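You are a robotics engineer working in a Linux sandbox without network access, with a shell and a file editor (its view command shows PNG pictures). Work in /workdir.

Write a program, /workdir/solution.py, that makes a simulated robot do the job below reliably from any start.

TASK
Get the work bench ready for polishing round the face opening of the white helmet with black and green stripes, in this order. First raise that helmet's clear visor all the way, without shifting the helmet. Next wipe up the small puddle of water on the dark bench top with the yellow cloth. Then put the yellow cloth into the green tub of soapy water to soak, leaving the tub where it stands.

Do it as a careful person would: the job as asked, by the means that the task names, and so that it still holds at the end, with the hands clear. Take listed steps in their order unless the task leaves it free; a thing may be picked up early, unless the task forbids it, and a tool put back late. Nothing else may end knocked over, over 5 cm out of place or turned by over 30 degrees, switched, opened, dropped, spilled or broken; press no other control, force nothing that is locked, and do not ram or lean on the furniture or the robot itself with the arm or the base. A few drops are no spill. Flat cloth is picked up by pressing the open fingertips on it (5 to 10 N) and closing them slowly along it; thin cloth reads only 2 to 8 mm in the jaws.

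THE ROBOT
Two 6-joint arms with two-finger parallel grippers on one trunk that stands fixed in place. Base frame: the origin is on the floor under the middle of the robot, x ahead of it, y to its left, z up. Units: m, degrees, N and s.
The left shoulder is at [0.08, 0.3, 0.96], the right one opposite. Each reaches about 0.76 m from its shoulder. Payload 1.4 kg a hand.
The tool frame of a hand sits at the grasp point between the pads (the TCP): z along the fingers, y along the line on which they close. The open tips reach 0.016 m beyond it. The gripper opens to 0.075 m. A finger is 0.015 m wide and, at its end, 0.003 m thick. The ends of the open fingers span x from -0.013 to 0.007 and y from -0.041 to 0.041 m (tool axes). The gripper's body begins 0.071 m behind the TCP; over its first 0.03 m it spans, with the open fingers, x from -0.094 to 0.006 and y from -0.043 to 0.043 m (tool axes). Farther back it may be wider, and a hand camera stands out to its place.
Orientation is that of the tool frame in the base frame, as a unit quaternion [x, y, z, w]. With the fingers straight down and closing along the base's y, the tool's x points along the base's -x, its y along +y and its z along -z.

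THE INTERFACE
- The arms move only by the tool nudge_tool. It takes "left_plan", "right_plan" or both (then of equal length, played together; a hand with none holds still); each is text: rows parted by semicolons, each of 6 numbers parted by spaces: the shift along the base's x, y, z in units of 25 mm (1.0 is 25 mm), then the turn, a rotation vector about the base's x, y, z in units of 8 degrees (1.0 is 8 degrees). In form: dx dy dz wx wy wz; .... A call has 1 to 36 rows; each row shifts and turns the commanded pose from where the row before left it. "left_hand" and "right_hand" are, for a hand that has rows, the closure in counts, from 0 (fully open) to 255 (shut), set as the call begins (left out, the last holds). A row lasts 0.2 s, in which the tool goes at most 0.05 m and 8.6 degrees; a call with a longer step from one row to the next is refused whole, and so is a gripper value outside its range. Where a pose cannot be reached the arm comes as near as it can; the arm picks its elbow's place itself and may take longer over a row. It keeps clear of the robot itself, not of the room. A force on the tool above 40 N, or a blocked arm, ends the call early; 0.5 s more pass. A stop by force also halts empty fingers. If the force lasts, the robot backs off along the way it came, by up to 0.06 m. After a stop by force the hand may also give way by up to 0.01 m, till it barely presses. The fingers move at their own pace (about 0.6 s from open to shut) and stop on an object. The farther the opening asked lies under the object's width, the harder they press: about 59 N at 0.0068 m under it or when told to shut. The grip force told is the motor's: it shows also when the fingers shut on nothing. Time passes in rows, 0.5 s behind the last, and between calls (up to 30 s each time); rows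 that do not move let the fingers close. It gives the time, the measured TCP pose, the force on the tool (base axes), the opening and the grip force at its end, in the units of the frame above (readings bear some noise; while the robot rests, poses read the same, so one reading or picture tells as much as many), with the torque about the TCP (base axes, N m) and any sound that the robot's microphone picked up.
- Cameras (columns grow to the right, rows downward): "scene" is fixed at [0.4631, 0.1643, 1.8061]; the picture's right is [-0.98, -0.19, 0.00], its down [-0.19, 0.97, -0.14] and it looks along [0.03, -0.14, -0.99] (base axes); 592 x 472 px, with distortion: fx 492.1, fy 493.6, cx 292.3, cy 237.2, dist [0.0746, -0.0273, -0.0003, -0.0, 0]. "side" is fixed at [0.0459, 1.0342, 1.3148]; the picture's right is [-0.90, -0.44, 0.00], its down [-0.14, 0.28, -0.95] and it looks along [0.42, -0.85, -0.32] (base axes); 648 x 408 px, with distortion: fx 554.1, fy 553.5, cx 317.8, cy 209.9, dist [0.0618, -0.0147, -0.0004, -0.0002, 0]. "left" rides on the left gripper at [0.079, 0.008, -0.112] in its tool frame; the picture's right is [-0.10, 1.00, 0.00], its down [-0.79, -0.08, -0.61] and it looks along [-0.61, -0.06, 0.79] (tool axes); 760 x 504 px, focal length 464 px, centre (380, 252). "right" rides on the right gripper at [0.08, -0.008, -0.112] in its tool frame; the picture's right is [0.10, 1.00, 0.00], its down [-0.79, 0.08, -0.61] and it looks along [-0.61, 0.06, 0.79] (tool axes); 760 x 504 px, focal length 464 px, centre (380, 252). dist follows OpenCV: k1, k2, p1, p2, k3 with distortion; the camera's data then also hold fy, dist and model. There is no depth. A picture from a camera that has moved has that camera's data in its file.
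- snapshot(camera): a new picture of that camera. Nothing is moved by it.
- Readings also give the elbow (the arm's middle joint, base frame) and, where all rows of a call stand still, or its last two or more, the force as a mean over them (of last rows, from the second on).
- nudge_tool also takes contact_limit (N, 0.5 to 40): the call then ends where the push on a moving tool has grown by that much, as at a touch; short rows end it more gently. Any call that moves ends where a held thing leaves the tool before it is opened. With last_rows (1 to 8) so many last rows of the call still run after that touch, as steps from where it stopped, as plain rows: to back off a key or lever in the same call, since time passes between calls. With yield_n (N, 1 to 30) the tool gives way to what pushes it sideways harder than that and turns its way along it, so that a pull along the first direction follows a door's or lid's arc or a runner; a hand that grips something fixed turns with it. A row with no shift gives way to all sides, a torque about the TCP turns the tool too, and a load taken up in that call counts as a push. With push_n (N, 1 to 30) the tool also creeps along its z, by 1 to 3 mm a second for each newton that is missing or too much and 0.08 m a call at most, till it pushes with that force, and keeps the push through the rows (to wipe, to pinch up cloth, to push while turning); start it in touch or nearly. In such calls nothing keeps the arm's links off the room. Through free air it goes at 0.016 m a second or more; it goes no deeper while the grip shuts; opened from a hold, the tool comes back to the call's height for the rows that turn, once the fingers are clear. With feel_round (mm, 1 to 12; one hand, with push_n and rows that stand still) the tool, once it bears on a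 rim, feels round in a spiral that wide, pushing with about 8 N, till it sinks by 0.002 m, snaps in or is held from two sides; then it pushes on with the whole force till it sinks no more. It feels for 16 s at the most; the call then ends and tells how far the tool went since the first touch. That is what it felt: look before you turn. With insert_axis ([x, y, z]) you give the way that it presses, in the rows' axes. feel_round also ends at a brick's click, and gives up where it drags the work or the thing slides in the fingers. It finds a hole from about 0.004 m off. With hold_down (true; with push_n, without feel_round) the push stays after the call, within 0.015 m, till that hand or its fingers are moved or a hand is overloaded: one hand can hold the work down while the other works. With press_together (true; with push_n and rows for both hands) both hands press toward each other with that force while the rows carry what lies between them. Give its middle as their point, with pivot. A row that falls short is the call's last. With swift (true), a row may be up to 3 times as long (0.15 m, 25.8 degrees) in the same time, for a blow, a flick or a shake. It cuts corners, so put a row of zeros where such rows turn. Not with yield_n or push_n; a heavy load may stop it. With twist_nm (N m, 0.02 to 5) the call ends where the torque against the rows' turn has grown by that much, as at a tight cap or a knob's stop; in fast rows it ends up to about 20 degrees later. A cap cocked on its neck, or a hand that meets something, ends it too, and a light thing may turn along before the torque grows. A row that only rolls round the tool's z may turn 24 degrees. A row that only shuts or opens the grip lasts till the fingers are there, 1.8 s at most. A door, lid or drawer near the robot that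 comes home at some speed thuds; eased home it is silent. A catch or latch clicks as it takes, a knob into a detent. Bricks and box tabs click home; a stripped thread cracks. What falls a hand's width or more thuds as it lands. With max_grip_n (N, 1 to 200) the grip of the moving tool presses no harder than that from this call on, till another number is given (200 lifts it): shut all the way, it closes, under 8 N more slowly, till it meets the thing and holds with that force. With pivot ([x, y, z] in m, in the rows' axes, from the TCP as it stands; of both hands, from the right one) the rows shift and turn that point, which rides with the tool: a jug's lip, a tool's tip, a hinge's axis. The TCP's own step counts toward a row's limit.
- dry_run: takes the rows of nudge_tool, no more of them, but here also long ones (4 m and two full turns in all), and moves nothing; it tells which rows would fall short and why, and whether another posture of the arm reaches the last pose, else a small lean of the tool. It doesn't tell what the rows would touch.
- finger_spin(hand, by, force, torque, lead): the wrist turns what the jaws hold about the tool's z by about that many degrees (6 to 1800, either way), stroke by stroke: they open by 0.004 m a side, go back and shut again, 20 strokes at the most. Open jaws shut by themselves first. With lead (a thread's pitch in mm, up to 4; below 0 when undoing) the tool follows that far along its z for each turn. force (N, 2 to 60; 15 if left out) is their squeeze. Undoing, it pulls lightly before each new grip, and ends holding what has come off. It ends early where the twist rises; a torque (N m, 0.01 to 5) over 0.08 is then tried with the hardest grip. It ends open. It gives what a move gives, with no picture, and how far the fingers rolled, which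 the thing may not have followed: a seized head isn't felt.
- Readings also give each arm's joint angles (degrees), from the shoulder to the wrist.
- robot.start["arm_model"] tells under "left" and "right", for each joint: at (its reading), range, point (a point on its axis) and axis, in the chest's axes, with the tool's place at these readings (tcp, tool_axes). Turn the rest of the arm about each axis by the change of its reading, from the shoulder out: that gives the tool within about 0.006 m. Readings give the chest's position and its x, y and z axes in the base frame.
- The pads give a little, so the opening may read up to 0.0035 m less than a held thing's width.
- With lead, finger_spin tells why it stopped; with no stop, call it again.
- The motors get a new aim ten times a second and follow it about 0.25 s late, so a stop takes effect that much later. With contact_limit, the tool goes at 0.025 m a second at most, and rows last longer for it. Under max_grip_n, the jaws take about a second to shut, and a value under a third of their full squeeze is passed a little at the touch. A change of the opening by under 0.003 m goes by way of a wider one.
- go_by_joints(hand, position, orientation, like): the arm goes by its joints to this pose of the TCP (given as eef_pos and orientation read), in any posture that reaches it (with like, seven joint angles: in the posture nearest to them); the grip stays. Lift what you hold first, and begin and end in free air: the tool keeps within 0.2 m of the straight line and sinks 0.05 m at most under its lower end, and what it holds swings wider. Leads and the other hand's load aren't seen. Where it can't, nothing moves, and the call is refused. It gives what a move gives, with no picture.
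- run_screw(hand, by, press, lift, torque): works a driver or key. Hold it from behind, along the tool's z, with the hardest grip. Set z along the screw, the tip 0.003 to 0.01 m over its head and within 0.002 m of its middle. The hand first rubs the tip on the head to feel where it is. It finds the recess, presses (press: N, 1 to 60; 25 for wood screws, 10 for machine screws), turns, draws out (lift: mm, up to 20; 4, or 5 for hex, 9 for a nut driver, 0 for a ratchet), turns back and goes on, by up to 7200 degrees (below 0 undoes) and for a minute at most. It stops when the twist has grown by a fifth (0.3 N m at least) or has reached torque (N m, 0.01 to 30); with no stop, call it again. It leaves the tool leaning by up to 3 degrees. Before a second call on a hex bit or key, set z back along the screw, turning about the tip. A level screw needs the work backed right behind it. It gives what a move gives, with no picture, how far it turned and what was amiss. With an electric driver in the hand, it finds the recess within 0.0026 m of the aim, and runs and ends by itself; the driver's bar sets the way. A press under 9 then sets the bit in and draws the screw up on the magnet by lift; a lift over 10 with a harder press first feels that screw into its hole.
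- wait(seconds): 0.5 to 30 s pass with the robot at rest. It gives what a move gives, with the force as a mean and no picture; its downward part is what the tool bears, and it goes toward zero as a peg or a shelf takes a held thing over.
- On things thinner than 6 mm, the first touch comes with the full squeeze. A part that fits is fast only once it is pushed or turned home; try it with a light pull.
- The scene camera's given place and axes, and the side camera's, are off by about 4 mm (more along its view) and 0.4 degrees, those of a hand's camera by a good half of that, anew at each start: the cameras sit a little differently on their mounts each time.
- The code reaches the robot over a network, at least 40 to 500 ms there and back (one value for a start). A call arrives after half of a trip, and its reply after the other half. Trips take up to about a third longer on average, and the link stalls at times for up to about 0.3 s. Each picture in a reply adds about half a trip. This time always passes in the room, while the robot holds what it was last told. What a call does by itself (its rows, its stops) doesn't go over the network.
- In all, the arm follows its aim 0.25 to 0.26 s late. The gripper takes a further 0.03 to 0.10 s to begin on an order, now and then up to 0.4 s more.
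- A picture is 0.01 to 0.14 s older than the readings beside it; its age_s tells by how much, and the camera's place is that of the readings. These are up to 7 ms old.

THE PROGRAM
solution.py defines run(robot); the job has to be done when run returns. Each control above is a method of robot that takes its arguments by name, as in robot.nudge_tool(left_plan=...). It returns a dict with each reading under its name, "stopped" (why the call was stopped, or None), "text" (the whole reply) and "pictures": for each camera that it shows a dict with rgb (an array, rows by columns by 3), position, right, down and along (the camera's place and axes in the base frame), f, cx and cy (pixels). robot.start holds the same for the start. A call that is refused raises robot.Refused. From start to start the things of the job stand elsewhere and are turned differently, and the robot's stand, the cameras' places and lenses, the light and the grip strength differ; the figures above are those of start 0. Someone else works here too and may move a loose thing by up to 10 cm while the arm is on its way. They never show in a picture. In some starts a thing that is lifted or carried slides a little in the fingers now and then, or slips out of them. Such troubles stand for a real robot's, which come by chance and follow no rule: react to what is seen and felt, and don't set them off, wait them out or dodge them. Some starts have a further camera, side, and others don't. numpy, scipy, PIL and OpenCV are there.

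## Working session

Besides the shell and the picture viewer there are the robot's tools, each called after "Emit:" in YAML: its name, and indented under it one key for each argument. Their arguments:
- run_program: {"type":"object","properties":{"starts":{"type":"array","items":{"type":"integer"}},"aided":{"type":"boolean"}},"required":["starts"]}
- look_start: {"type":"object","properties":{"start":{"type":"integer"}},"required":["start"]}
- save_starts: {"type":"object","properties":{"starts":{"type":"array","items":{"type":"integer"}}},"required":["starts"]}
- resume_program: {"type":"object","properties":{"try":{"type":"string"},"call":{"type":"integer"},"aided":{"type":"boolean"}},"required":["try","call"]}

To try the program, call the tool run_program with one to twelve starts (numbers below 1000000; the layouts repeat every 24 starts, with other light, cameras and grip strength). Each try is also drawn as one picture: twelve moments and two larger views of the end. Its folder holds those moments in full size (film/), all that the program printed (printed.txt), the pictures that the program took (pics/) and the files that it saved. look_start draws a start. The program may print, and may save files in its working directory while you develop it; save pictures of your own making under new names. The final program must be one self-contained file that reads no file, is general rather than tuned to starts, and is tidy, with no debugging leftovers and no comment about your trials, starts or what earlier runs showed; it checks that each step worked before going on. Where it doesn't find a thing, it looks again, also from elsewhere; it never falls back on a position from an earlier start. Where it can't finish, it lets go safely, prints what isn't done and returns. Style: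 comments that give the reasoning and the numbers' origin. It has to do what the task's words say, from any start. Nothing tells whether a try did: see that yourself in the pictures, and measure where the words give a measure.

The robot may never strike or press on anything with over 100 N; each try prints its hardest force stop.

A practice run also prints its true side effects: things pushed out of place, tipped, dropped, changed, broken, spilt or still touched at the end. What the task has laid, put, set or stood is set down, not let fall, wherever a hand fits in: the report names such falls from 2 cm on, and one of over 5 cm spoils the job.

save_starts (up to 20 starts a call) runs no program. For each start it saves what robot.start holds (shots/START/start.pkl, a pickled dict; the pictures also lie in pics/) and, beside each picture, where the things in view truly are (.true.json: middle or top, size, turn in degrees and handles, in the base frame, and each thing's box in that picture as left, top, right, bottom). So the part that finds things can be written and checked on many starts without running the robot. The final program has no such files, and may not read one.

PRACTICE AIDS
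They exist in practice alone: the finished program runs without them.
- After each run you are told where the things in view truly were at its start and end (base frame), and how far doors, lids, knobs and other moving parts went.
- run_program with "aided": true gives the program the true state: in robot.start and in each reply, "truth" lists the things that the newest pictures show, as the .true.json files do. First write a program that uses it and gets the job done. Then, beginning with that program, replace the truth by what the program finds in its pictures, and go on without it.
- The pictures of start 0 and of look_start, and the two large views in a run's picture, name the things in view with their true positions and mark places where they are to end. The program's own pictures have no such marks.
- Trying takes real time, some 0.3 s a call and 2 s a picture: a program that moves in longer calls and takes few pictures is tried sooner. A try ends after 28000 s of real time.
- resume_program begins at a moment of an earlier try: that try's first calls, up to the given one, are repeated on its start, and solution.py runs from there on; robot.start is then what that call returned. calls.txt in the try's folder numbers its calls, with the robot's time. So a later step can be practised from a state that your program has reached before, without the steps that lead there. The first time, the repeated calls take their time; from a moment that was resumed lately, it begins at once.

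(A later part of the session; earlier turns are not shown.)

```bash
cd /workdir/dev; ls; wc -l src/*; cat src/p1_core.py
```

```text
ba.pkl
ba.py
ba2.pkl
ba2.py
base.py
build.py
crop.py
e1.py
e2.py
e3.py
e4.py
e5.py
hdata.py
kin.py
lib.py
lv.sh
mock.py
mont.py
paint.pkl
scene_0.png
scene_1.png
scene_2.png
side_0.png
side_1.png
side_2.png
sm.py
src
summ.py
t1.py
t10.py
t11.py
t12.py
t13.py
t14.py
t15.py
t16.py
t17.py
t2.py
t3.py
t4.py
t5.py
t6.py
t7.py
t8.py
t9.py
u.py
x1.py
x2.py
xr.py
z.png
z2.png
    7 src/dbg.py
  291 src/p1_core.py
  203 src/p2_helmet.py
  140 src/p3_bench.py
  278 src/p4_job.py
  256 src/p5_cloth.py
   37 src/paint.txt
 1212 total
"""Raise the helmet's visor, wipe up the puddle with the yellow cloth, put the cloth to soak.

The left arm does the work; the right one only gets out of the way. The fixed cameras tell
roughly where things are, and the hand's camera checks each of them just before it is touched.
Lengths are in m and angles in degrees, in the base frame unless something else is said.
"""
import itertools

import cv2
import numpy as np
from scipy import ndimage
from scipy.optimize import least_squares
from scipy.spatial.transform import Rotation

BENCH = 0.75  # height of the bench top
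X, Y, Z = np.eye(3)
SHUT, OPEN = 255, 0  # gripper counts
EMPTY = 0.001  # shut on nothing the jaws read 0, on cloth 0.002 or more
FINGERTIP = 0.016  # beyond the TCP
CAMERA = np.array([0.079, 0.008, -0.112])  # the left hand's, in the tool frame


class Unfinished(Exception):
    """A step cannot be done; the text says why."""


class Slipped(Exception):
    """The cloth has left the fingers."""


def about(axis, degrees):
    """Rotation matrix for a turn about a unit axis (Rodrigues' formula)."""
    k = np.array([[0, -axis[2], axis[1]], [axis[2], 0, -axis[0]], [-axis[1], axis[0], 0]])
    angle = np.radians(degrees)
    return np.eye(3) + np.sin(angle) * k + (1 - np.cos(angle)) * k @ k


def turn_between(old, new):
    """Rotation vector that takes one orientation to another."""
    return Rotation.from_matrix(new @ old.T).as_rotvec(degrees=True)


def tool(heading, tilt, roll):
    """Fingers leaning from straight down (tilt 0) to level (90) toward a heading, then rolled."""
    return about(Z, heading) @ about(Y, 180 - tilt) @ about(Z, roll)


def bearing(vector):
    return np.degrees(np.arctan2(vector[1], vector[0]))


def wrap(degrees, period=360):
    return (degrees + period / 2) % period - period / 2


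def length(vector):
    return np.linalg.norm(vector, axis=-1)


def at_height(point, height):
    return np.array([point[0], point[1], height])


def grid(*axes):
    """All combinations of the given values, one to a row."""
    return np.stack(np.meshgrid(*axes, indexing="ij"), -1).reshape(-1, len(axes))


# ---------------------------------------------------------------------------------- the arm

def hand_outline(gap):
    """Points along the edges of the hand, about 1 cm apart, in the tool frame.

    The fingers are wedges and the body a box, sized as in the gripper's data; the
    wrist and the camera on its stalk are sized from pictures of the hand.
    """
    edges = []
    for side in (-1, 1):
        tip, root = side * (gap / 2 + 0.003), side * (gap / 2 + 0.035)
        edges += [((0.007, tip, 0.016), (0.006, root, -0.071)),
                  ((-0.013, tip, 0.016), (-0.094, root, -0.071)),
                  ((0.006, side * 0.043, -0.071), (-0.094, side * 0.043, -0.071)),
                  ((0.006, side * 0.043, -0.101), (-0.094, side * 0.043, -0.101)),
                  ((0.0, side * 0.008, -0.13), (0.07, side * 0.008, -0.12)),
                  ((0.062, side * 0.022, -0.1), (0.098, side * 0.022, -0.11)),
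                  ((0.098, side * 0.022, -0.11), (0.1, side * 0.022, -0.135))]
    for x in (0.006, -0.094):
        edges += [((x, -0.043, -0.071), (x, 0.043, -0.071))]
    for x, y in ((-0.009, 0), (-0.079, 0), (-0.044, 0.035), (-0.044, -0.035)):
        edges += [((x, y, -0.1), (x, y, -0.2))]
    return np.vstack([np.linspace(a, b, 2 + int(length(np.subtract(a, b)) / 0.01)) for a, b in edges])


class Chain:
    """The arm's kinematics, from the model that the robot hands over at the start."""

    def __init__(self, start, side):
        model, chest = start["arm_model"][side], np.array(start["chest position"])
        self.used = [i for i, axis in enumerate(model["axis"]) if np.any(axis)]
        self.at, self.limits, points, axes = (
            np.array(model[key], float)[self.used] for key in ("at", "range", "point", "axis"))
        self.points, self.axes = points + chest, axes / length(axes)[:, None]
        self.tcp = np.array(model["tcp"]) + chest
        self.rot = Rotation.from_matrix(np.array(model["tool_axes"]).T).as_matrix()

    def forward(self, joints):
        """The tool's position and orientation, and a point on and the way of each joint axis."""
        rot, shift, points, axes = np.eye(3), np.zeros(3), [], []
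        for point, axis, angle in zip(self.points, self.axes, joints - self.at):
            points.append(rot @ point + shift)
            axes.append(rot @ axis)
            step = about(axis, angle)
            shift, rot = shift + rot @ (point - step @ point), rot @ step
        return rot @ self.tcp + shift, rot @ self.rot, np.array(points), np.array(axes)

    def solve(self, pos, rot, joints=None):
        """Joint angles for a pose, or None. They keep 3 degrees off the stops, where the soft
        joints would fall short."""
        if joints is None:  # begin with the starting posture, turned to face the pose
            joints = self.at + np.eye(6)[0] * self.axes[0, 2] * (self.heading(pos) - self.heading(self.tcp))
        for _ in range(30):
            now, now_rot, points, axes = self.forward(joints)
            # A radian counts as 0.2 m, about the hand's length.
            error = np.r_[pos - now, 0.2 * np.radians(turn_between(now_rot, rot))]
            if length(error) < 3e-4:
                return joints
            jac = np.vstack([np.cross(axes, now - points).T, 0.2 * axes.T])
            step = np.degrees(np.linalg.solve(jac.T @ jac + 1e-4 * np.eye(6), jac.T @ error))
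            joints = np.clip(joints + step * min(1, 30 / np.abs(step).max()),
                             self.limits[:, 0] + 3, self.limits[:, 1] - 3)
        return None

    def heading(self, pos):
        """The way that the arm's plane faces when the hand is at pos."""
        return bearing(pos - self.points[0])

    def outline(self, joints, gap):
        """Points on the hand, on the wrist's motor and on the underside of the forearm."""
        pos, rot, points, axes = self.forward(joints)
        around = np.vstack([np.eye(3), -np.eye(3)])
        motor = np.linspace(points[4] - 0.04 * axes[4], points[4] + 0.035 * axes[4], 4)
        links = np.vstack([motor, np.linspace(points[5], points[3], 5), np.linspace(points[3], points[2], 10)])
        return np.vstack([pos + hand_outline(gap) @ rot.T, (links[:, None] + 0.035 * around).reshape(-1, 3)])


class Arm:
    """Moves one arm. Rows are steps from the commanded pose, so that pose is kept in `aim`."""

    def __init__(self, robot, side):
        self.robot, self.side, self.reading = robot, side, robot.start
        self.chain = Chain(robot.start, side)
        self.aim, self.holding = (self.pos, self.rot), False

    @property
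    def pos(self):
        return np.array(self.reading[self.side + "_eef_pos"])

    @property
    def rot(self):
        return Rotation.from_quat(self.reading[self.side + "_orientation"]).as_matrix()

    @property
    def joints(self):
        return np.array(self.reading[self.side + "_joint angles"])[self.chain.used]

    @property
    def gap(self):
        return self.reading[self.side + "_finger_gap"]

    def follow(self, poses, step=0.035, rest=0, grip=None, **options):
        """Run through the poses in rows of at most `step` and 7.5 degrees, then stand for `rest`
        rows. Returns False if the call was stopped."""
        rows = []
        for pos, rot in poses:
            shift, turn = pos - self.aim[0], turn_between(self.aim[1], rot)
            count = int(max(length(shift) / step, length(turn) / 7.5)) + 1
            rows += [np.r_[shift / 0.025, turn / 8] / count] * count
            self.aim = pos, rot
        rows += [np.zeros(6)] * rest
        if grip is not None:
            options[self.side + "_hand"] = grip
        for first in range(0, len(rows), 36):
            plan = ";".join(" ".join(f"{v:.4f}" for v in row) for row in rows[first:first + 36])
            self.reading = self.robot.nudge_tool(**{self.side + "_plan": plan}, **options)
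            trace("move", self, options)  #DBG
            stopped = self.reading["stopped"]
            if stopped:
                self.reading = self.robot.wait(seconds=0.5)  # emptied fingers shut meanwhile
                self.aim = self.pos, self.rot
            if self.holding and self.gap < EMPTY:
                self.holding = False
                raise Slipped
            if stopped:
                return False
        return True

    def shift(self, by, **options):
        return self.follow([(self.aim[0] + by, self.aim[1])], **options)

    def move(self, poses, **options):
        """Follow poses through free air. Friction leaves the tool within about 8 mm and 2 degrees
        of its aim; more means that `aim` was lost (a push, a row that fell short), so the rest of
        the way is taken from the measured pose."""
        pos, rot = poses[-1]
        for _ in range(3):
            if not self.follow(poses, **options):
                raise Unfinished(f"the {self.side} arm met something near {self.pos.round(2)}")
            if length(pos - self.pos) < 0.009 and length(turn_between(self.rot, rot)) < 2.5:
                return
            self.aim = self.pos, self.rot
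            poses = poses[np.argmin([length(p - self.pos) for p, _ in poses]):]
        if length(pos - self.pos) > 0.025:
            raise Unfinished(f"the {self.side} arm does not get to {pos.round(2)}")


# ---------------------------------------------------------------------------------- pictures

# What the open and the shut fingers cover in the left hand's picture (pixels).
OPEN_FINGERS = [(246, 207), (270, 210), (270, 490), (380, 485), (385, 420), (520, 410), (494, 182), (508, 182),
                (560, 240), (685, 335), (760, 440), (760, 504), (100, 504), (40, 435), (195, 275)]
SHUT_FINGERS = [(366, 195), (386, 195), (400, 250), (492, 360), (520, 430), (520, 465), (635, 465), (650, 504),
                (150, 504), (178, 432), (240, 425), (248, 385), (345, 255)]


def white_balance(rgb):
    """Most of this room is grey, so the mean of the nearly grey pixels is the colour cast."""
    image, gain = rgb.astype(np.float32), np.ones(3)
    pixels = image[::4, ::4].reshape(-1, 3)
    pixels = pixels[(pixels.min(1) > 25) & (pixels.max(1) < 245)]
    for tolerance in (0.5, 0.2, 0.1):
        balanced = pixels * gain
        grey = pixels[np.ptp(balanced, axis=1) < tolerance * balanced.mean(1)]
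        if len(grey) > 50:
            gain = grey.mean() / grey.mean(0)
    return image * gain.astype(np.float32)


def sample(image, uv):
    """The image's values at pixel positions, interpolated."""
    if image.ndim == 3:
        return np.stack([sample(image[..., i], uv) for i in range(image.shape[2])], -1)
    return ndimage.map_coordinates(image, [uv[..., 1], uv[..., 0]], order=1, mode="nearest")


class Picture:
    """A picture with its camera. `tcp` and `gap` are given for the hand's camera."""

    def __init__(self, data, tcp=None, gap=None):
        self.rgb, self.tcp = white_balance(np.asarray(data["rgb"])), tcp
        self.grey = self.rgb.mean(2)
        self.origin = np.array(data["position"], float)
        self.axes = Rotation.from_matrix(np.array([data["right"], data["down"], data["along"]]).T).as_matrix()
        self.lens = np.array([[data["f"], 0, data["cx"]], [0, data.get("fy", data["f"]), data["cy"]], [0, 0, 1.0]])
        self.dist = np.array(data.get("dist", np.zeros(5)), float)
        self.free = np.ones(self.grey.shape, np.uint8)
        if tcp is not None:
            cv2.fillPoly(self.free, [np.array(OPEN_FINGERS if gap > 0.03 else SHUT_FINGERS)], 0)
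            self.free = cv2.erode(self.free, np.ones((21, 21), np.uint8))
        self.free[:2] = self.free[-2:] = self.free[:, :2] = self.free[:, -2:] = 0

    def project(self, points):
        local = (points - self.origin) @ self.axes
        xy = local[..., :2] / np.maximum(local[..., 2:], 1e-3)
        r2 = np.minimum((xy ** 2).sum(-1, keepdims=True), 1.5)  # the lens model folds back far outside
        return xy * (1 + self.dist[0] * r2 + self.dist[1] * r2 ** 2) * np.diag(self.lens)[:2] + self.lens[:2, 2]

    def shows(self, uv):
        """Whether pixel positions lie in the picture and beside the fingers."""
        index = np.clip(uv, 0, np.array(self.free.shape[::-1]) - 1).astype(int)
        return self.free[index[..., 1], index[..., 0]] > 0

    def onto(self, uv, height):
        """Where the pixels' rays meet a level plane."""
        xy = cv2.undistortPoints(np.asarray(uv, float).reshape(-1, 1, 2), self.lens, self.dist).reshape(-1, 2)
        rays = np.c_[xy, np.ones(len(xy))] @ self.axes.T
        return self.origin + rays * ((height - self.origin[2]) / rays[:, 2:])

    def from_above(self, middle, half, pixel):
        """The level plane round `middle` as a square picture (rows along x, columns along y), what
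        of it is in view, and the place of each pixel."""
        steps = np.arange(-half, half, pixel)
        places = (middle + grid(steps, steps, [0.0])).reshape(len(steps), len(steps), 3)
        uv = self.project(places).astype(np.float32)
        source = cv2.GaussianBlur(self.rgb, (0, 0), max(0.01, 0.4 * (pixel * self.scale(middle) - 1)))
        return cv2.remap(source, uv[..., 0], uv[..., 1], cv2.INTER_CUBIC), self.shows(uv), places

    def scale(self, point):
        """Pixels to a metre at a point."""
        return self.lens[0, 0] / max(length(point - self.origin), 0.05)
```

```bash
cd /workdir/dev; cat src/p4_job.py
```

```text
# ---------------------------------------------------------------------------------- the job

ON_BENCH = BENCH + FINGERTIP + 0.002  # the TCP's height with cloth under the fingertips
HANGING = grid([-0.03, 0.03], [-0.03, 0.03], [-0.03, -0.08])  # the cloth under the TCP, pinched in its middle


class Job:
    def __init__(self, robot):
        self.robot, self.arm, self.other = robot, Arm(robot, "left"), Arm(robot, "right")
        self.fixed_cameras = [name for name in ("scene", "side") if name in robot.start["pictures"]]
        self.helmet = self.visor = self.tub = self.cloth = self.water = None
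        self.to_do = ["raising the visor", "wiping up the puddle", "putting the cloth to soak"]

    # ------------------------------------------------------------------ looking

    def picture(self, camera="left"):
        reply = self.robot.snapshot(camera=camera)
        trace("picture", camera, self.arm.pos, [(t["name"][:5], t.get("now") or t["centre"]) for t in reply.get("truth", []) if t["name"] in ("white helmet visor", "green tub", "yellow polishing cloth")])  #DBG
        data = reply["pictures"][camera]
        return Picture(data, self.arm.pos, self.arm.gap) if camera == "left" else Picture(data)

    def views(self):
        """Pictures from the fixed cameras, then from one raised pose of the hand after another.
        Each of these poses also uncovers other parts of the bench to the fixed cameras."""
        for camera in self.fixed_cameras:
            yield self.picture(camera)
        for heading, tilt, roll in ((10, 25, 0), (-35, 25, 0), (50, 25, 0), (20, 45, -100), (-30, 45, 100),
                                    (60, 45, -100), (10, 45, 100)):
            pos = self.arm.chain.points[0] * [1, 1, 0] + about(Z, heading) @ [0.27, 0, 0.93 + 0.003 * tilt]
            if self.travel(pos, tool(heading, tilt, roll), must=False):
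                yield self.picture()
                yield self.picture("scene")

    def search(self, finder, name):
        for picture in self.views():
            found = finder(picture)
            if found is not None:
                return found
        raise Unfinished(f"{name} is not to be seen")

    # ------------------------------------------------------------------ getting about

    def room(self, points, helmet=True):
        """How far the points stay from the robot's beam and mast, the tub and the helmet."""
        gaps = [box_distance(points, *BEAM), length(points[:, :2] - [-0.04, 0]) - 0.03]
        if self.tub is not None:
            gaps.append(self.tub.distance(points))
        if helmet and self.helmet is not None:
            # A ball round the hinge holds the shell, and a second one the visor at any angle.
            gaps.append(length(points - self.helmet.hinge) - 0.15)
            gaps.append(length(points - self.helmet.place(0.42 * visor_edge((self.visor or 20) + 12))) - 0.135)
        return min(gap.min() for gap in gaps)

    def clearance(self, joints, gap=0.0, helmet=True):
        return self.room(self.arm.chain.outline(joints, gap), helmet)

    def solve_all(self, poses):
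        """Joint angles for poses that follow each other, or None if one is out of reach."""
        solved = [None]
        for pos, rot in poses:
            solved.append(self.arm.chain.solve(pos, rot, solved[-1]))
            if solved[-1] is None:
                return None
        return solved[1:]

    def roomiest(self, options, gap=0.0):
        """Of options (cost, poses), the poses in reach that leave the most room less cost, or None.
        The hand may be 0.02 m from where it is thought to be; twice that much room is enough."""
        hand, best = hand_outline(gap), (-np.inf, None)
        bounds = [min(0.04, *(self.room(pos + hand @ rot.T) for pos, rot in poses)) - cost for cost, poses in options]
        for index in np.argsort(bounds)[::-1]:
            cost, poses = options[index]
            if bounds[index] < best[0] + 1e-4:
                break
            way = self.solve_all(poses)
            room = 0 if way is None else min(0.04, *(self.clearance(joints, gap) for joints in way))
            if room > 0.005 and room - cost > best[0]:
                best = room - cost, poses
                chosen = room, cost, way[-1]  #DBG
        trace("roomiest", *(chosen if best[1] else ()))  #DBG
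        return best[1]

    def upright(self, pos, roll):
        """The orientation at pos with the fingers as nearly straight down as the arm's reach allows,
        with 0.02 m to spare."""
        for tilt in range(0, 80, 6):
            rot = tool(self.arm.chain.heading(pos), tilt, roll)
            if self.arm.chain.solve(pos + 0.02 * Z, rot) is not None:
                break
        return rot

    def travel(self, pos, rot, must=True, **options):
        """Swing to a pose by the joints, in an arc that is as high as it needs to be. Low things
        that are not modelled (cup, sponge) are passed over by keeping the height of the lower end."""
        arm, goal = self.arm, self.arm.chain.solve(pos, rot)

        def clearance(joints):
            cloth = self.room(arm.chain.forward(joints)[0] + HANGING) + 0.015 if arm.holding else 1
            return min(self.clearance(joints, arm.gap), cloth)

        if goal is not None:
            parts = np.linspace(0, 1, int(np.abs(goal - arm.joints).max() / 6) + 5)[:, None]
            room = min(0.03, clearance(arm.joints) - 0.004, clearance(goal) - 0.004)
            for arc in range(0, 41, 8):
                way = arm.joints + parts * (goal - arm.joints) - arc * np.sin(np.pi * parts) ** 0.7 * np.eye(6)[1]
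                poses = [arm.chain.forward(joints)[:2] for joints in way[1:-1]] + [(pos, rot)]
                if (min(p[2] for p, _ in poses) > min(arm.pos[2], pos[2]) - 0.01
                        and all(clearance(joints) > room for joints in way[1:-1])):
                    trace("travel", pos, arc)  #DBG
                    arm.move(poses, **options)
                    return True
        if must:
            raise Unfinished(f"there is no free way to {pos.round(2)}")
        return False

    def rise(self, height=BENCH + 0.115, **options):
        """Lift the hand straight up. What it has pressed on holds its command below it, so it
        first comes off that, and then takes the rest of the way from where it is."""
        arm = self.arm
        arm.shift(0.035 * Z, step=0.015, **options)
        arm.aim = arm.pos, arm.rot
        pos = at_height(arm.pos, height)
        # Far out, the wrist lets the hand rise only if the fingers lean outward.
        outward = np.cross(pos - arm.chain.points[0], Z)
        for lean in range(0, 50, 6):
            rot = about(outward / length(outward), lean) @ arm.rot
            if arm.chain.solve(pos, rot, arm.joints) is not None:
                break
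        arm.move([(pos, rot)], step=0.025)

    def press(self, force):
        """Creep down from about 0.02 m over the bench till the fingers bear on it."""
        for rows in (8, 3, 3, 3):
            before = self.arm.pos[2]
            if self.arm.follow([], rest=rows, push_n=force) and before - self.arm.pos[2] < 0.002:
                break
        trace("pressed", self.arm.pos)  #DBG
        return abs(self.arm.pos[2] - ON_BENCH) < 0.025

    def get_ready(self):
        """Lift both hands over the things on the bench, and fold the right arm away to its side."""
        for arm in (self.other, self.arm):
            heading = arm.chain.heading(arm.pos)
            arm.move([(arm.pos + 0.09 * Z, tool(heading, 20, 0))])
        shoulder = self.other.chain.points[0] * [1, 1, 0]
        self.other.move([(shoulder + about(Z, heading) @ [0.22, 0, 1.0], tool(heading, 25, 0))
                         for heading in (0, -20, -40, -60)])

    def survey(self):
        """Find everything before anything is touched, while the arms hide little of the bench."""
        self.helmet = self.search(find_helmet, "the white helmet")
        self.tub = self.search(find_tub, "the green tub")
        self.cloth = self.search(find_cloth, "the yellow cloth")
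        self.water = self.search(self.find_puddle, "the puddle")
        trace("survey", self.helmet.state, self.tub.middle, self.cloth.mean(0), *self.water)  #DBG

    # ------------------------------------------------------------------ the visor

    def under_edge(self, angle, rot, depth, below):
        """The TCP's place with the fingertips `depth` behind the visor's edge, counted along the
        fingers, and with their upper side `below` under it."""
        along, across = self.finger_axes(rot)
        thickness = 0.004 + 0.3 * max(depth, 0)  # the shut fingers widen like this from their tips
        return self.helmet.place(visor_edge(angle)) + (depth - FINGERTIP) * along - (thickness + below) * across

    def finger_axes(self, rot):
        """The true way of the fingers, and the upward way at right angles to it."""
        along = self.helmet.skew.T @ rot[:, 2]
        return along, (Z - along[2] * along) / np.sqrt(1 - along[2] ** 2)

    def plan_hook(self, angle):
        """The hand's orientation as a function of the visor's angle, and a pose to look from.

        The shut fingers lie on their side, so that their thin edge goes under the visor, and point
        at the face opening as level as the arm allows. They turn a little to the side, which brings
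        the helmet into the view of the camera beside them.
        """
        for tilt, aside, roll in itertools.product((72, 66, 60), (12, 24, 0), (-90, 90)):
            def hook(at, heading=self.helmet.yaw + 180 + aside * np.sign(roll), tilt=tilt, roll=roll):
                return tool(heading, tilt + 10 * at / VISOR_STOP - 3, roll)

            lookout = self.helmet.place(np.array([0.34, 0.0003 * roll, 0.08])), hook(angle)
            way = self.solve_all([lookout] + [(self.under_edge(at, hook(at), depth, below), hook(at))
                                              for at, depth, below in ((angle, -0.04, 0.012), (angle, 0.045, 0.012),
                                                                       (VISOR_STOP, 0.015, -0.03))])
            if way is not None and min(self.clearance(joints, helmet=False) for joints in way) > 0.015:
                trace("hook", tilt, aside, roll)  #DBG
                return hook, lookout
        raise Unfinished("the visor's edge is out of reach")

    def look_at_helmet(self, low=-2, high=VISOR_STOP + 3, afresh=False):
        """Renew the helmet's pose from the hand's picture; returns the visor's angle or None."""
        picture = self.picture()
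        # From one picture to the next the hand's errors change by a few mm and about a degree.
        helmet = None if afresh else fit_helmet(picture, self.helmet, [0.005] * 3 + [0.7, 1.2, 1.2, 1.2])
        if helmet is None or not is_match(helmet):
            helmet = find_helmet(picture, self.helmet)
        if helmet is None:
            return None
        self.helmet = helmet
        trace("  helmet", helmet.state, helmet.match, helmet.seen)  #DBG
        return measure_visor(picture, helmet, low, min(high, VISOR_STOP + 3))

    def hook_visor(self):
        """Bring the fingertips under the visor's edge. Returns the hand's orientation function."""
        for _ in range(4):
            hook, lookout = self.plan_hook(self.visor or 20)
            self.travel(*lookout, grip=SHUT)
            self.visor = self.look_at_helmet(afresh=True)
            # Come up to the edge till it is found where it was expected: the helmet may be moved.
            for _ in range(3):
                if self.visor is None:
                    break
                hook, _ = self.plan_hook(self.visor)
                rot, edge = hook(self.visor), self.helmet.place(visor_edge(self.visor))
                self.arm.move([(self.under_edge(self.visor, rot, -0.04, 0.022), rot)])
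                self.visor = self.look_at_helmet()
                if self.visor is not None and length(self.helmet.place(visor_edge(self.visor)) - edge) < 0.012:
                    depth = self.hook_depth(self.visor) + 0.01  # taking up the load draws it out again
                    self.arm.shift(self.under_edge(self.visor, rot, depth, 0.01) - self.arm.pos, step=0.015)
                    return hook
            self.arm.move([lookout])
            self.helmet = self.search(find_helmet, "the white helmet")
        raise Unfinished("the visor's edge is not to be seen")

    @staticmethod
    def hook_depth(angle):
        """The fingers slide out as the visor rises. Friction then offsets the slope of their wedge,
        so that they lift the edge and do not shove the helmet, which slides at about 3 N."""
        return np.interp(angle, [20, VISOR_STOP], [0.036, 0.024])

    def lift_visor(self, hook):
        """Lead the edge along its arc, looking after each step, till the visor stops following."""
        arm, began, idle = self.arm, self.visor, 0
        # The soft wrist gives 0.02 to 0.035 m before the hinge's friction is overcome.
        arm.shift(0.026 * Z, step=0.01)
        for _ in range(30):
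            angle = self.look_at_helmet(self.visor - 3, self.visor + 14)
            if angle is None:
                return
            idle, self.visor = (idle + 1 if angle < self.visor + 0.4 else 0), angle
            along, _ = self.finger_axes(arm.rot)
            edge = self.helmet.place(visor_edge(angle))
            depth = (arm.pos - edge) @ along + FINGERTIP
            trace("lift", angle, "depth", depth, "under", (edge - arm.pos) @ _, "lag", arm.aim[0] - arm.pos, idle)  #DBG
            # Any push beyond the stop tips the helmet. Should the angle read a little short, the
            # stop is known by the visor's standing still.
            at_stop = angle > VISOR_STOP + 0.15 - min(idle, 2)
            if at_stop or depth < 0.002 or length(arm.aim[0] - arm.pos) > 0.06:
                return
            if angle < began + 1 or idle:
                step = (0.007 if angle < VISOR_STOP - 4 else 0.004) * Z
            else:
                # The last steps are short, so that the stop is met with under 1 N more.
                goal = angle + np.clip((VISOR_STOP - angle) / 2.2, 1.0, 7)
                step = (self.helmet.place(visor_edge(goal)) - edge
                        + np.clip(self.hook_depth(goal) - depth, -0.005, 0) * along)
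            if not arm.follow([(arm.aim[0] + step, hook(angle))], step=0.01):
                return

    def unhook(self):
        """Unload the wrist, sink clear of the edge and draw the fingers out."""
        arm = self.arm
        along, across = self.finger_axes(arm.rot)
        free = arm.pos - 0.006 * across - 0.002 * along
        arm.follow([(free, arm.aim[1])], step=0.01)
        arm.move([(free - 0.07 * along - 0.01 * across, arm.aim[1])], step=0.02)

    def raise_visor(self):
        for _ in range(3):
            self.lift_visor(self.hook_visor())
            self.unhook()
            self.visor = self.look_at_helmet(self.visor - 8)
            trace("visor after", self.visor)  #DBG
            if self.visor is not None and self.visor > VISOR_STOP - 1.5:
                return
        raise Unfinished("the visor does not go all the way up")
```

```bash
cd /workdir/dev; cat src/p5_cloth.py
```

```text
    # ------------------------------------------------------------------ the cloth

    def downward(self, place):
        """Orientations with the fingers down, each with its roll and a cost. A lean keeps the hand
        off the tub or the beam, or lets the arm reach further."""
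        heading = self.arm.chain.heading(place)
        leans = [(0, 0), *itertools.product((12, 24), range(0, 360, 45))]
        for roll, (lean, toward) in itertools.product(range(-105, 106, 15), leans):
            rot = about(about(Z, heading + toward) @ X, lean) @ tool(heading, 0, roll)
            yield rot, roll, 0.0005 * lean + 0.00002 * length(turn_between(self.arm.rot, rot))

    def plan_pinch(self):
        """Poses over and just above the cloth's middle. Closing along its longest way, both open
        fingertips land on it, and it hangs shortest afterward."""
        middle, options, overs = self.cloth.mean(0), [], {}
        for rot, roll, cost in self.downward(middle):
            if roll not in overs:
                # The camera looks aslant; from 0.02 m behind the middle it sees all of the cloth.
                pos = at_height(middle + 0.02 * rot[:, 0], BENCH + 0.115)
                overs[roll] = pos, self.upright(pos, roll)
            width = np.std((self.cloth - middle) @ rot[:, 0])
            uneven = 0.08 * abs(rot[2, 1])  # one tip stands so much higher than the other
            options.append((cost + width + 2 * uneven, [overs[roll], (at_height(middle, ON_BENCH + 0.022), rot),
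                                                        (at_height(middle, ON_BENCH), rot)]))
        plan = self.roomiest(options, 0.075)
        if plan is None:
            raise Unfinished("the cloth is out of reach")
        return plan[:2]

    def level_fingertips(self):
        """A skew of 6 degrees leaves one open fingertip 8 mm in the air, and the other one then only
        drags the cloth. A push on one tip shows as 0.3 N m about the tool's x, three times the
        wrist's friction, so the hand rocks over till that torque changes sides."""
        arm = self.arm

        def side():
            return np.sign(arm.rot[:, 0] @ arm.reading["left_wrist_torque"])

        def rock(degrees):
            arm.follow([(arm.aim[0], arm.aim[1] @ about(X, degrees))], rest=2, push_n=7)
            trace("rock", degrees, np.degrees(arm.rot[2, 1]), arm.rot[:, 0] @ arm.reading["left_wrist_torque"])  #DBG

        first = side()
        for _ in range(7):
            rock(1.5 * first)
            if side() != first:
                return rock(-0.75 * first)
        rock(-7 * first)  # no change of sides was felt: the likeliest skew is a middling one

    def pick_cloth(self):
        arm = self.arm
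        for _ in range(8):
            over, low = self.plan_pinch()
            self.travel(*over, grip=OPEN)
            expected = self.cloth.mean(0)
            self.cloth = find_cloth(self.picture(), expected)
            trace("cloth", expected, self.cloth is not None and self.cloth.mean(0))  #DBG
            if self.cloth is None:
                self.cloth = self.search(find_cloth, "the yellow cloth")
                continue
            if length(self.cloth.mean(0) - expected) > 0.03:
                continue
            over, low = self.plan_pinch()
            arm.move([low], step=0.02)
            # A last look: the cloth may have been moved while the hand came down.
            seen = find_cloth(self.picture(), low[0])
            trace("cloth low", arm.pos, seen is not None and seen.mean(0))  #DBG
            if seen is not None and length((seen.mean(0) - arm.pos)[:2]) < 0.03 and self.press(7):
                self.level_fingertips()
                arm.follow([], rest=8, push_n=7, grip=SHUT, max_grip_n=45)
            self.rise()
            trace("pinched", arm.gap)  #DBG
            if EMPTY < arm.gap < 0.03:
                arm.holding = True
                return
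        raise Unfinished("the cloth does not stay in the fingers")

    # ------------------------------------------------------------------ the puddle

    def look_for_water(self, place):
        """Water within 0.06 m of a place, down to single drops, as the hand's camera sees it from
        0.11 m beside it, where neither the fingers nor a hanging cloth hide it."""
        options = []
        for roll, side in itertools.product(range(-105, 106, 15), (-1, 1)):
            flat = tool(self.arm.chain.heading(place), 0, roll)
            pos = at_height(place + flat @ [0.04, 0.11 * side, 0], BENCH + 0.115)
            rot = flat if self.arm.chain.solve(pos, flat) is not None else self.upright(pos, roll)
            sight = np.linspace(pos + rot @ CAMERA, place, 20)
            cramped = max(0.04 - self.room(sight), 0) + max(0.02 - self.room(pos + HANGING), 0)
            options.append((cramped + 0.1 * length(rot[:, 0] - flat[:, 0]) + 0.1 * length(rot[:, 1] - flat[:, 1])
                            + 0.00005 * length(turn_between(self.arm.rot, rot)), [(pos, rot)]))
        plan = self.roomiest(options)
        if plan is None:
            raise Unfinished("the hand cannot get a view of the puddle")
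        self.travel(*plan[0], grip=None if self.arm.holding else SHUT)
        found = find_water(self.picture(), place, 0.06, (0.003, 0.005, 0.008, 0.013, 0.02, 0.028))
        trace("water", place, *(found or ()))  #DBG
        return found

    def find_puddle(self, picture):
        """A puddle in the left arm's reach that the hand's camera bears out from close by."""
        found = find_water(picture, at_height(self.arm.chain.points[0] + 0.25 * X, BENCH), 0.45, (0.018, 0.028))
        seen = found and self.look_for_water(found[0])
        # The two cameras err by about 0.01 m each, and independently.
        return seen and ((found[0] + seen[0]) / 2, max(found[1], seen[1]))

    def rub(self, place, radius):
        """Lay the cloth on a patch of water and lead it twice round it under light pressure."""
        # Dragged over the bench, the fingertips trail their aim by 0.02 m, so they cut the circle.
        turns = np.radians(np.arange(0, 721, 30))
        circle = at_height(place, ON_BENCH) + np.hypot(radius, 0.022) * np.c_[np.cos(turns), np.sin(turns), 0 * turns]
        plan = self.roomiest([(cost, [(point, rot) for point in (at_height(place, BENCH + 0.1), *circle[:12:2])])
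                              for rot, _, cost in self.downward(place)])
        if plan is None:
            raise Unfinished("there is no room to wipe the puddle")
        rot = plan[0][1]
        self.travel(*plan[0])
        middle = at_height(place, ON_BENCH + 0.022)
        self.arm.move([(middle, rot)], step=0.015)
        if self.press(3):
            level = self.arm.aim[0] - at_height(place, ON_BENCH)
            self.arm.follow([(point + level, rot) for point in circle] + [self.arm.aim], step=0.02, push_n=3)
        self.rise()

    def wipe(self):
        puddle = self.water[0]
        for _ in range(6):
            self.rub(*self.water)
            left = self.look_for_water(puddle)
            if left is None:
                return
            self.water = left
        raise Unfinished("some water stays on the bench")

    # ------------------------------------------------------------------ the tub

    def look_into_tub(self, like):
        """From over the tub, with the camera to the side: leaning outward, it would look past it."""
        options = []
        for roll in (-100, -70, 70, 100):
            flat = tool(self.arm.chain.heading(self.tub.middle), 0, roll)
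            pos = at_height(self.tub.middle + 0.04 * flat[:, 0], Tub.RIM + 0.12)
            rot = self.upright(pos, roll)
            options.append((0.00005 * length(turn_between(like, rot)) - 0.0002 * abs(roll), [(pos, rot)]))
        plan = self.roomiest(options)
        if plan is None:
            raise Unfinished("the tub is out of reach")
        self.travel(*plan[0])
        return self.picture()

    def plan_dip(self):
        """Poses from over the tub down to where the fingertips are just over the water, which stands
        0.08 m under the rim. The hanging cloth then lies in the water, and has no way to fall."""
        heading, options = self.arm.chain.heading(self.tub.middle), []
        for roll in range(-105, 106, 15):
            over = at_height(self.tub.middle, Tub.RIM + 0.12)
            high, steep = self.upright(over, roll), self.upright(self.tub.middle - 0.04 * Z, roll)
            for lean, *shift in grid([0, 8], [-0.03, -0.015, 0, 0.015, 0.03], [-0.012, 0, 0.012], [-0.042, -0.03]):
                pos = self.tub.middle + about(Z, self.tub.yaw) @ shift
                rot = about(about(Z, heading) @ -Y, lean) @ steep
                half_way = Rotation.from_rotvec(turn_between(rot, high) / 3, degrees=True).as_matrix() @ rot
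                cost = (0.1 * abs(shift[0]) + 0.3 * abs(shift[1]) + 0.6 * shift[2] + 0.0002 * lean
                        + 0.00002 * length(turn_between(self.arm.rot, high)))
                options.append((cost, [(over, high), (pos + 0.05 * Z, half_way), (pos, rot)]))
        plan = self.roomiest(options, 0.028)
        if plan is None:
            raise Unfinished("the hand does not fit into the tub")
        return plan

    def soak(self):
        arm = self.arm
        for _ in range(5):
            way = self.plan_dip()
            seen = find_tub(self.look_into_tub(way[0][1]), self.tub)
            if seen is not None and length(seen.middle - self.tub.middle) < 0.035:
                break
            self.tub = seen or self.search(find_tub, "the green tub")
        else:
            raise Unfinished("the tub is not where it was seen")
        shift = (seen.middle - self.tub.middle) / 2  # both cameras are about equally good
        way, self.tub = [(pos + shift, rot) for pos, rot in way], Tub(self.tub.middle + shift, self.tub.yaw)
        self.travel(*way[0])
        arm.move(way[1:], step=0.02)
        self.picture(); self.picture("scene")  #DBG
        arm.holding = False
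        arm.follow([], rest=6, grip=160)  # 0.028 m: wide enough, and clear of the walls
        arm.move(way[1::-1], step=0.02)

    def park(self):
        """Raise the hand and turn it aside, where it touches nothing and hides little."""
        for heading in (25, 0, 50):
            pos = self.arm.chain.points[0] * [1, 1, 0] + about(Z, heading) @ [0.27, 0, 1.0]
            if self.travel(pos, tool(heading, 25, 0), must=False):
                return

    def stray_cloth(self):
        """The cloth, if some of it shows outside the tub's opening; else None."""
        pictures = [self.look_into_tub(self.arm.rot)]
        self.park()
        pictures += [self.picture(camera) for camera in self.fixed_cameras]
        for picture in pictures:
            cloth, tub = find_cloth(picture), find_tub(picture, self.tub) or self.tub
            if cloth is not None:
                outside = tub.outside(picture.onto(picture.project(cloth), Tub.RIM)) > 0.005
                trace("stray", outside.sum(), len(cloth))  #DBG
                if outside.sum() > 30:
                    return cloth
        return None

    # ------------------------------------------------------------------ all of it

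    def work(self):
        self.get_ready()
        self.survey()
        self.raise_visor()
        self.to_do.pop(0)
        for _ in range(5):
            self.pick_cloth()
            try:
                if len(self.to_do) == 2:
                    self.wipe()
                    self.to_do.pop(0)
                self.soak()
            except Slipped:
                print("The cloth slipped out of the fingers.")
                self.rise(max(self.arm.pos[2] + 0.04, Tub.RIM + 0.08))
            self.cloth = self.stray_cloth() if len(self.to_do) == 1 else self.search(find_cloth, "the yellow cloth")
            if self.cloth is None:
                self.to_do.pop(0)
                return
        raise Unfinished("the cloth keeps slipping")

    def let_go(self):
        """Lay the cloth back where it was taken from, and take the hand out of the way."""
        arm = self.arm
        if arm.holding:
            arm.holding = False
            over, low = self.plan_pinch()
            self.travel(*over)
            arm.move([low], step=0.02)
            arm.follow([], rest=4, grip=OPEN)
            self.rise()
        self.park()


def run(robot):
    job = Job(robot)
    try:
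        job.work()
    except (Unfinished, robot.Refused) as reason:
        print(f"Stopped: {reason}.")
        try:
            job.let_go()
        except (Unfinished, robot.Refused) as second:
            print(f"The hand stays where it is: {second}.")
    print("Not done: " + ", ".join(job.to_do) if job.to_do else "All done.")
```

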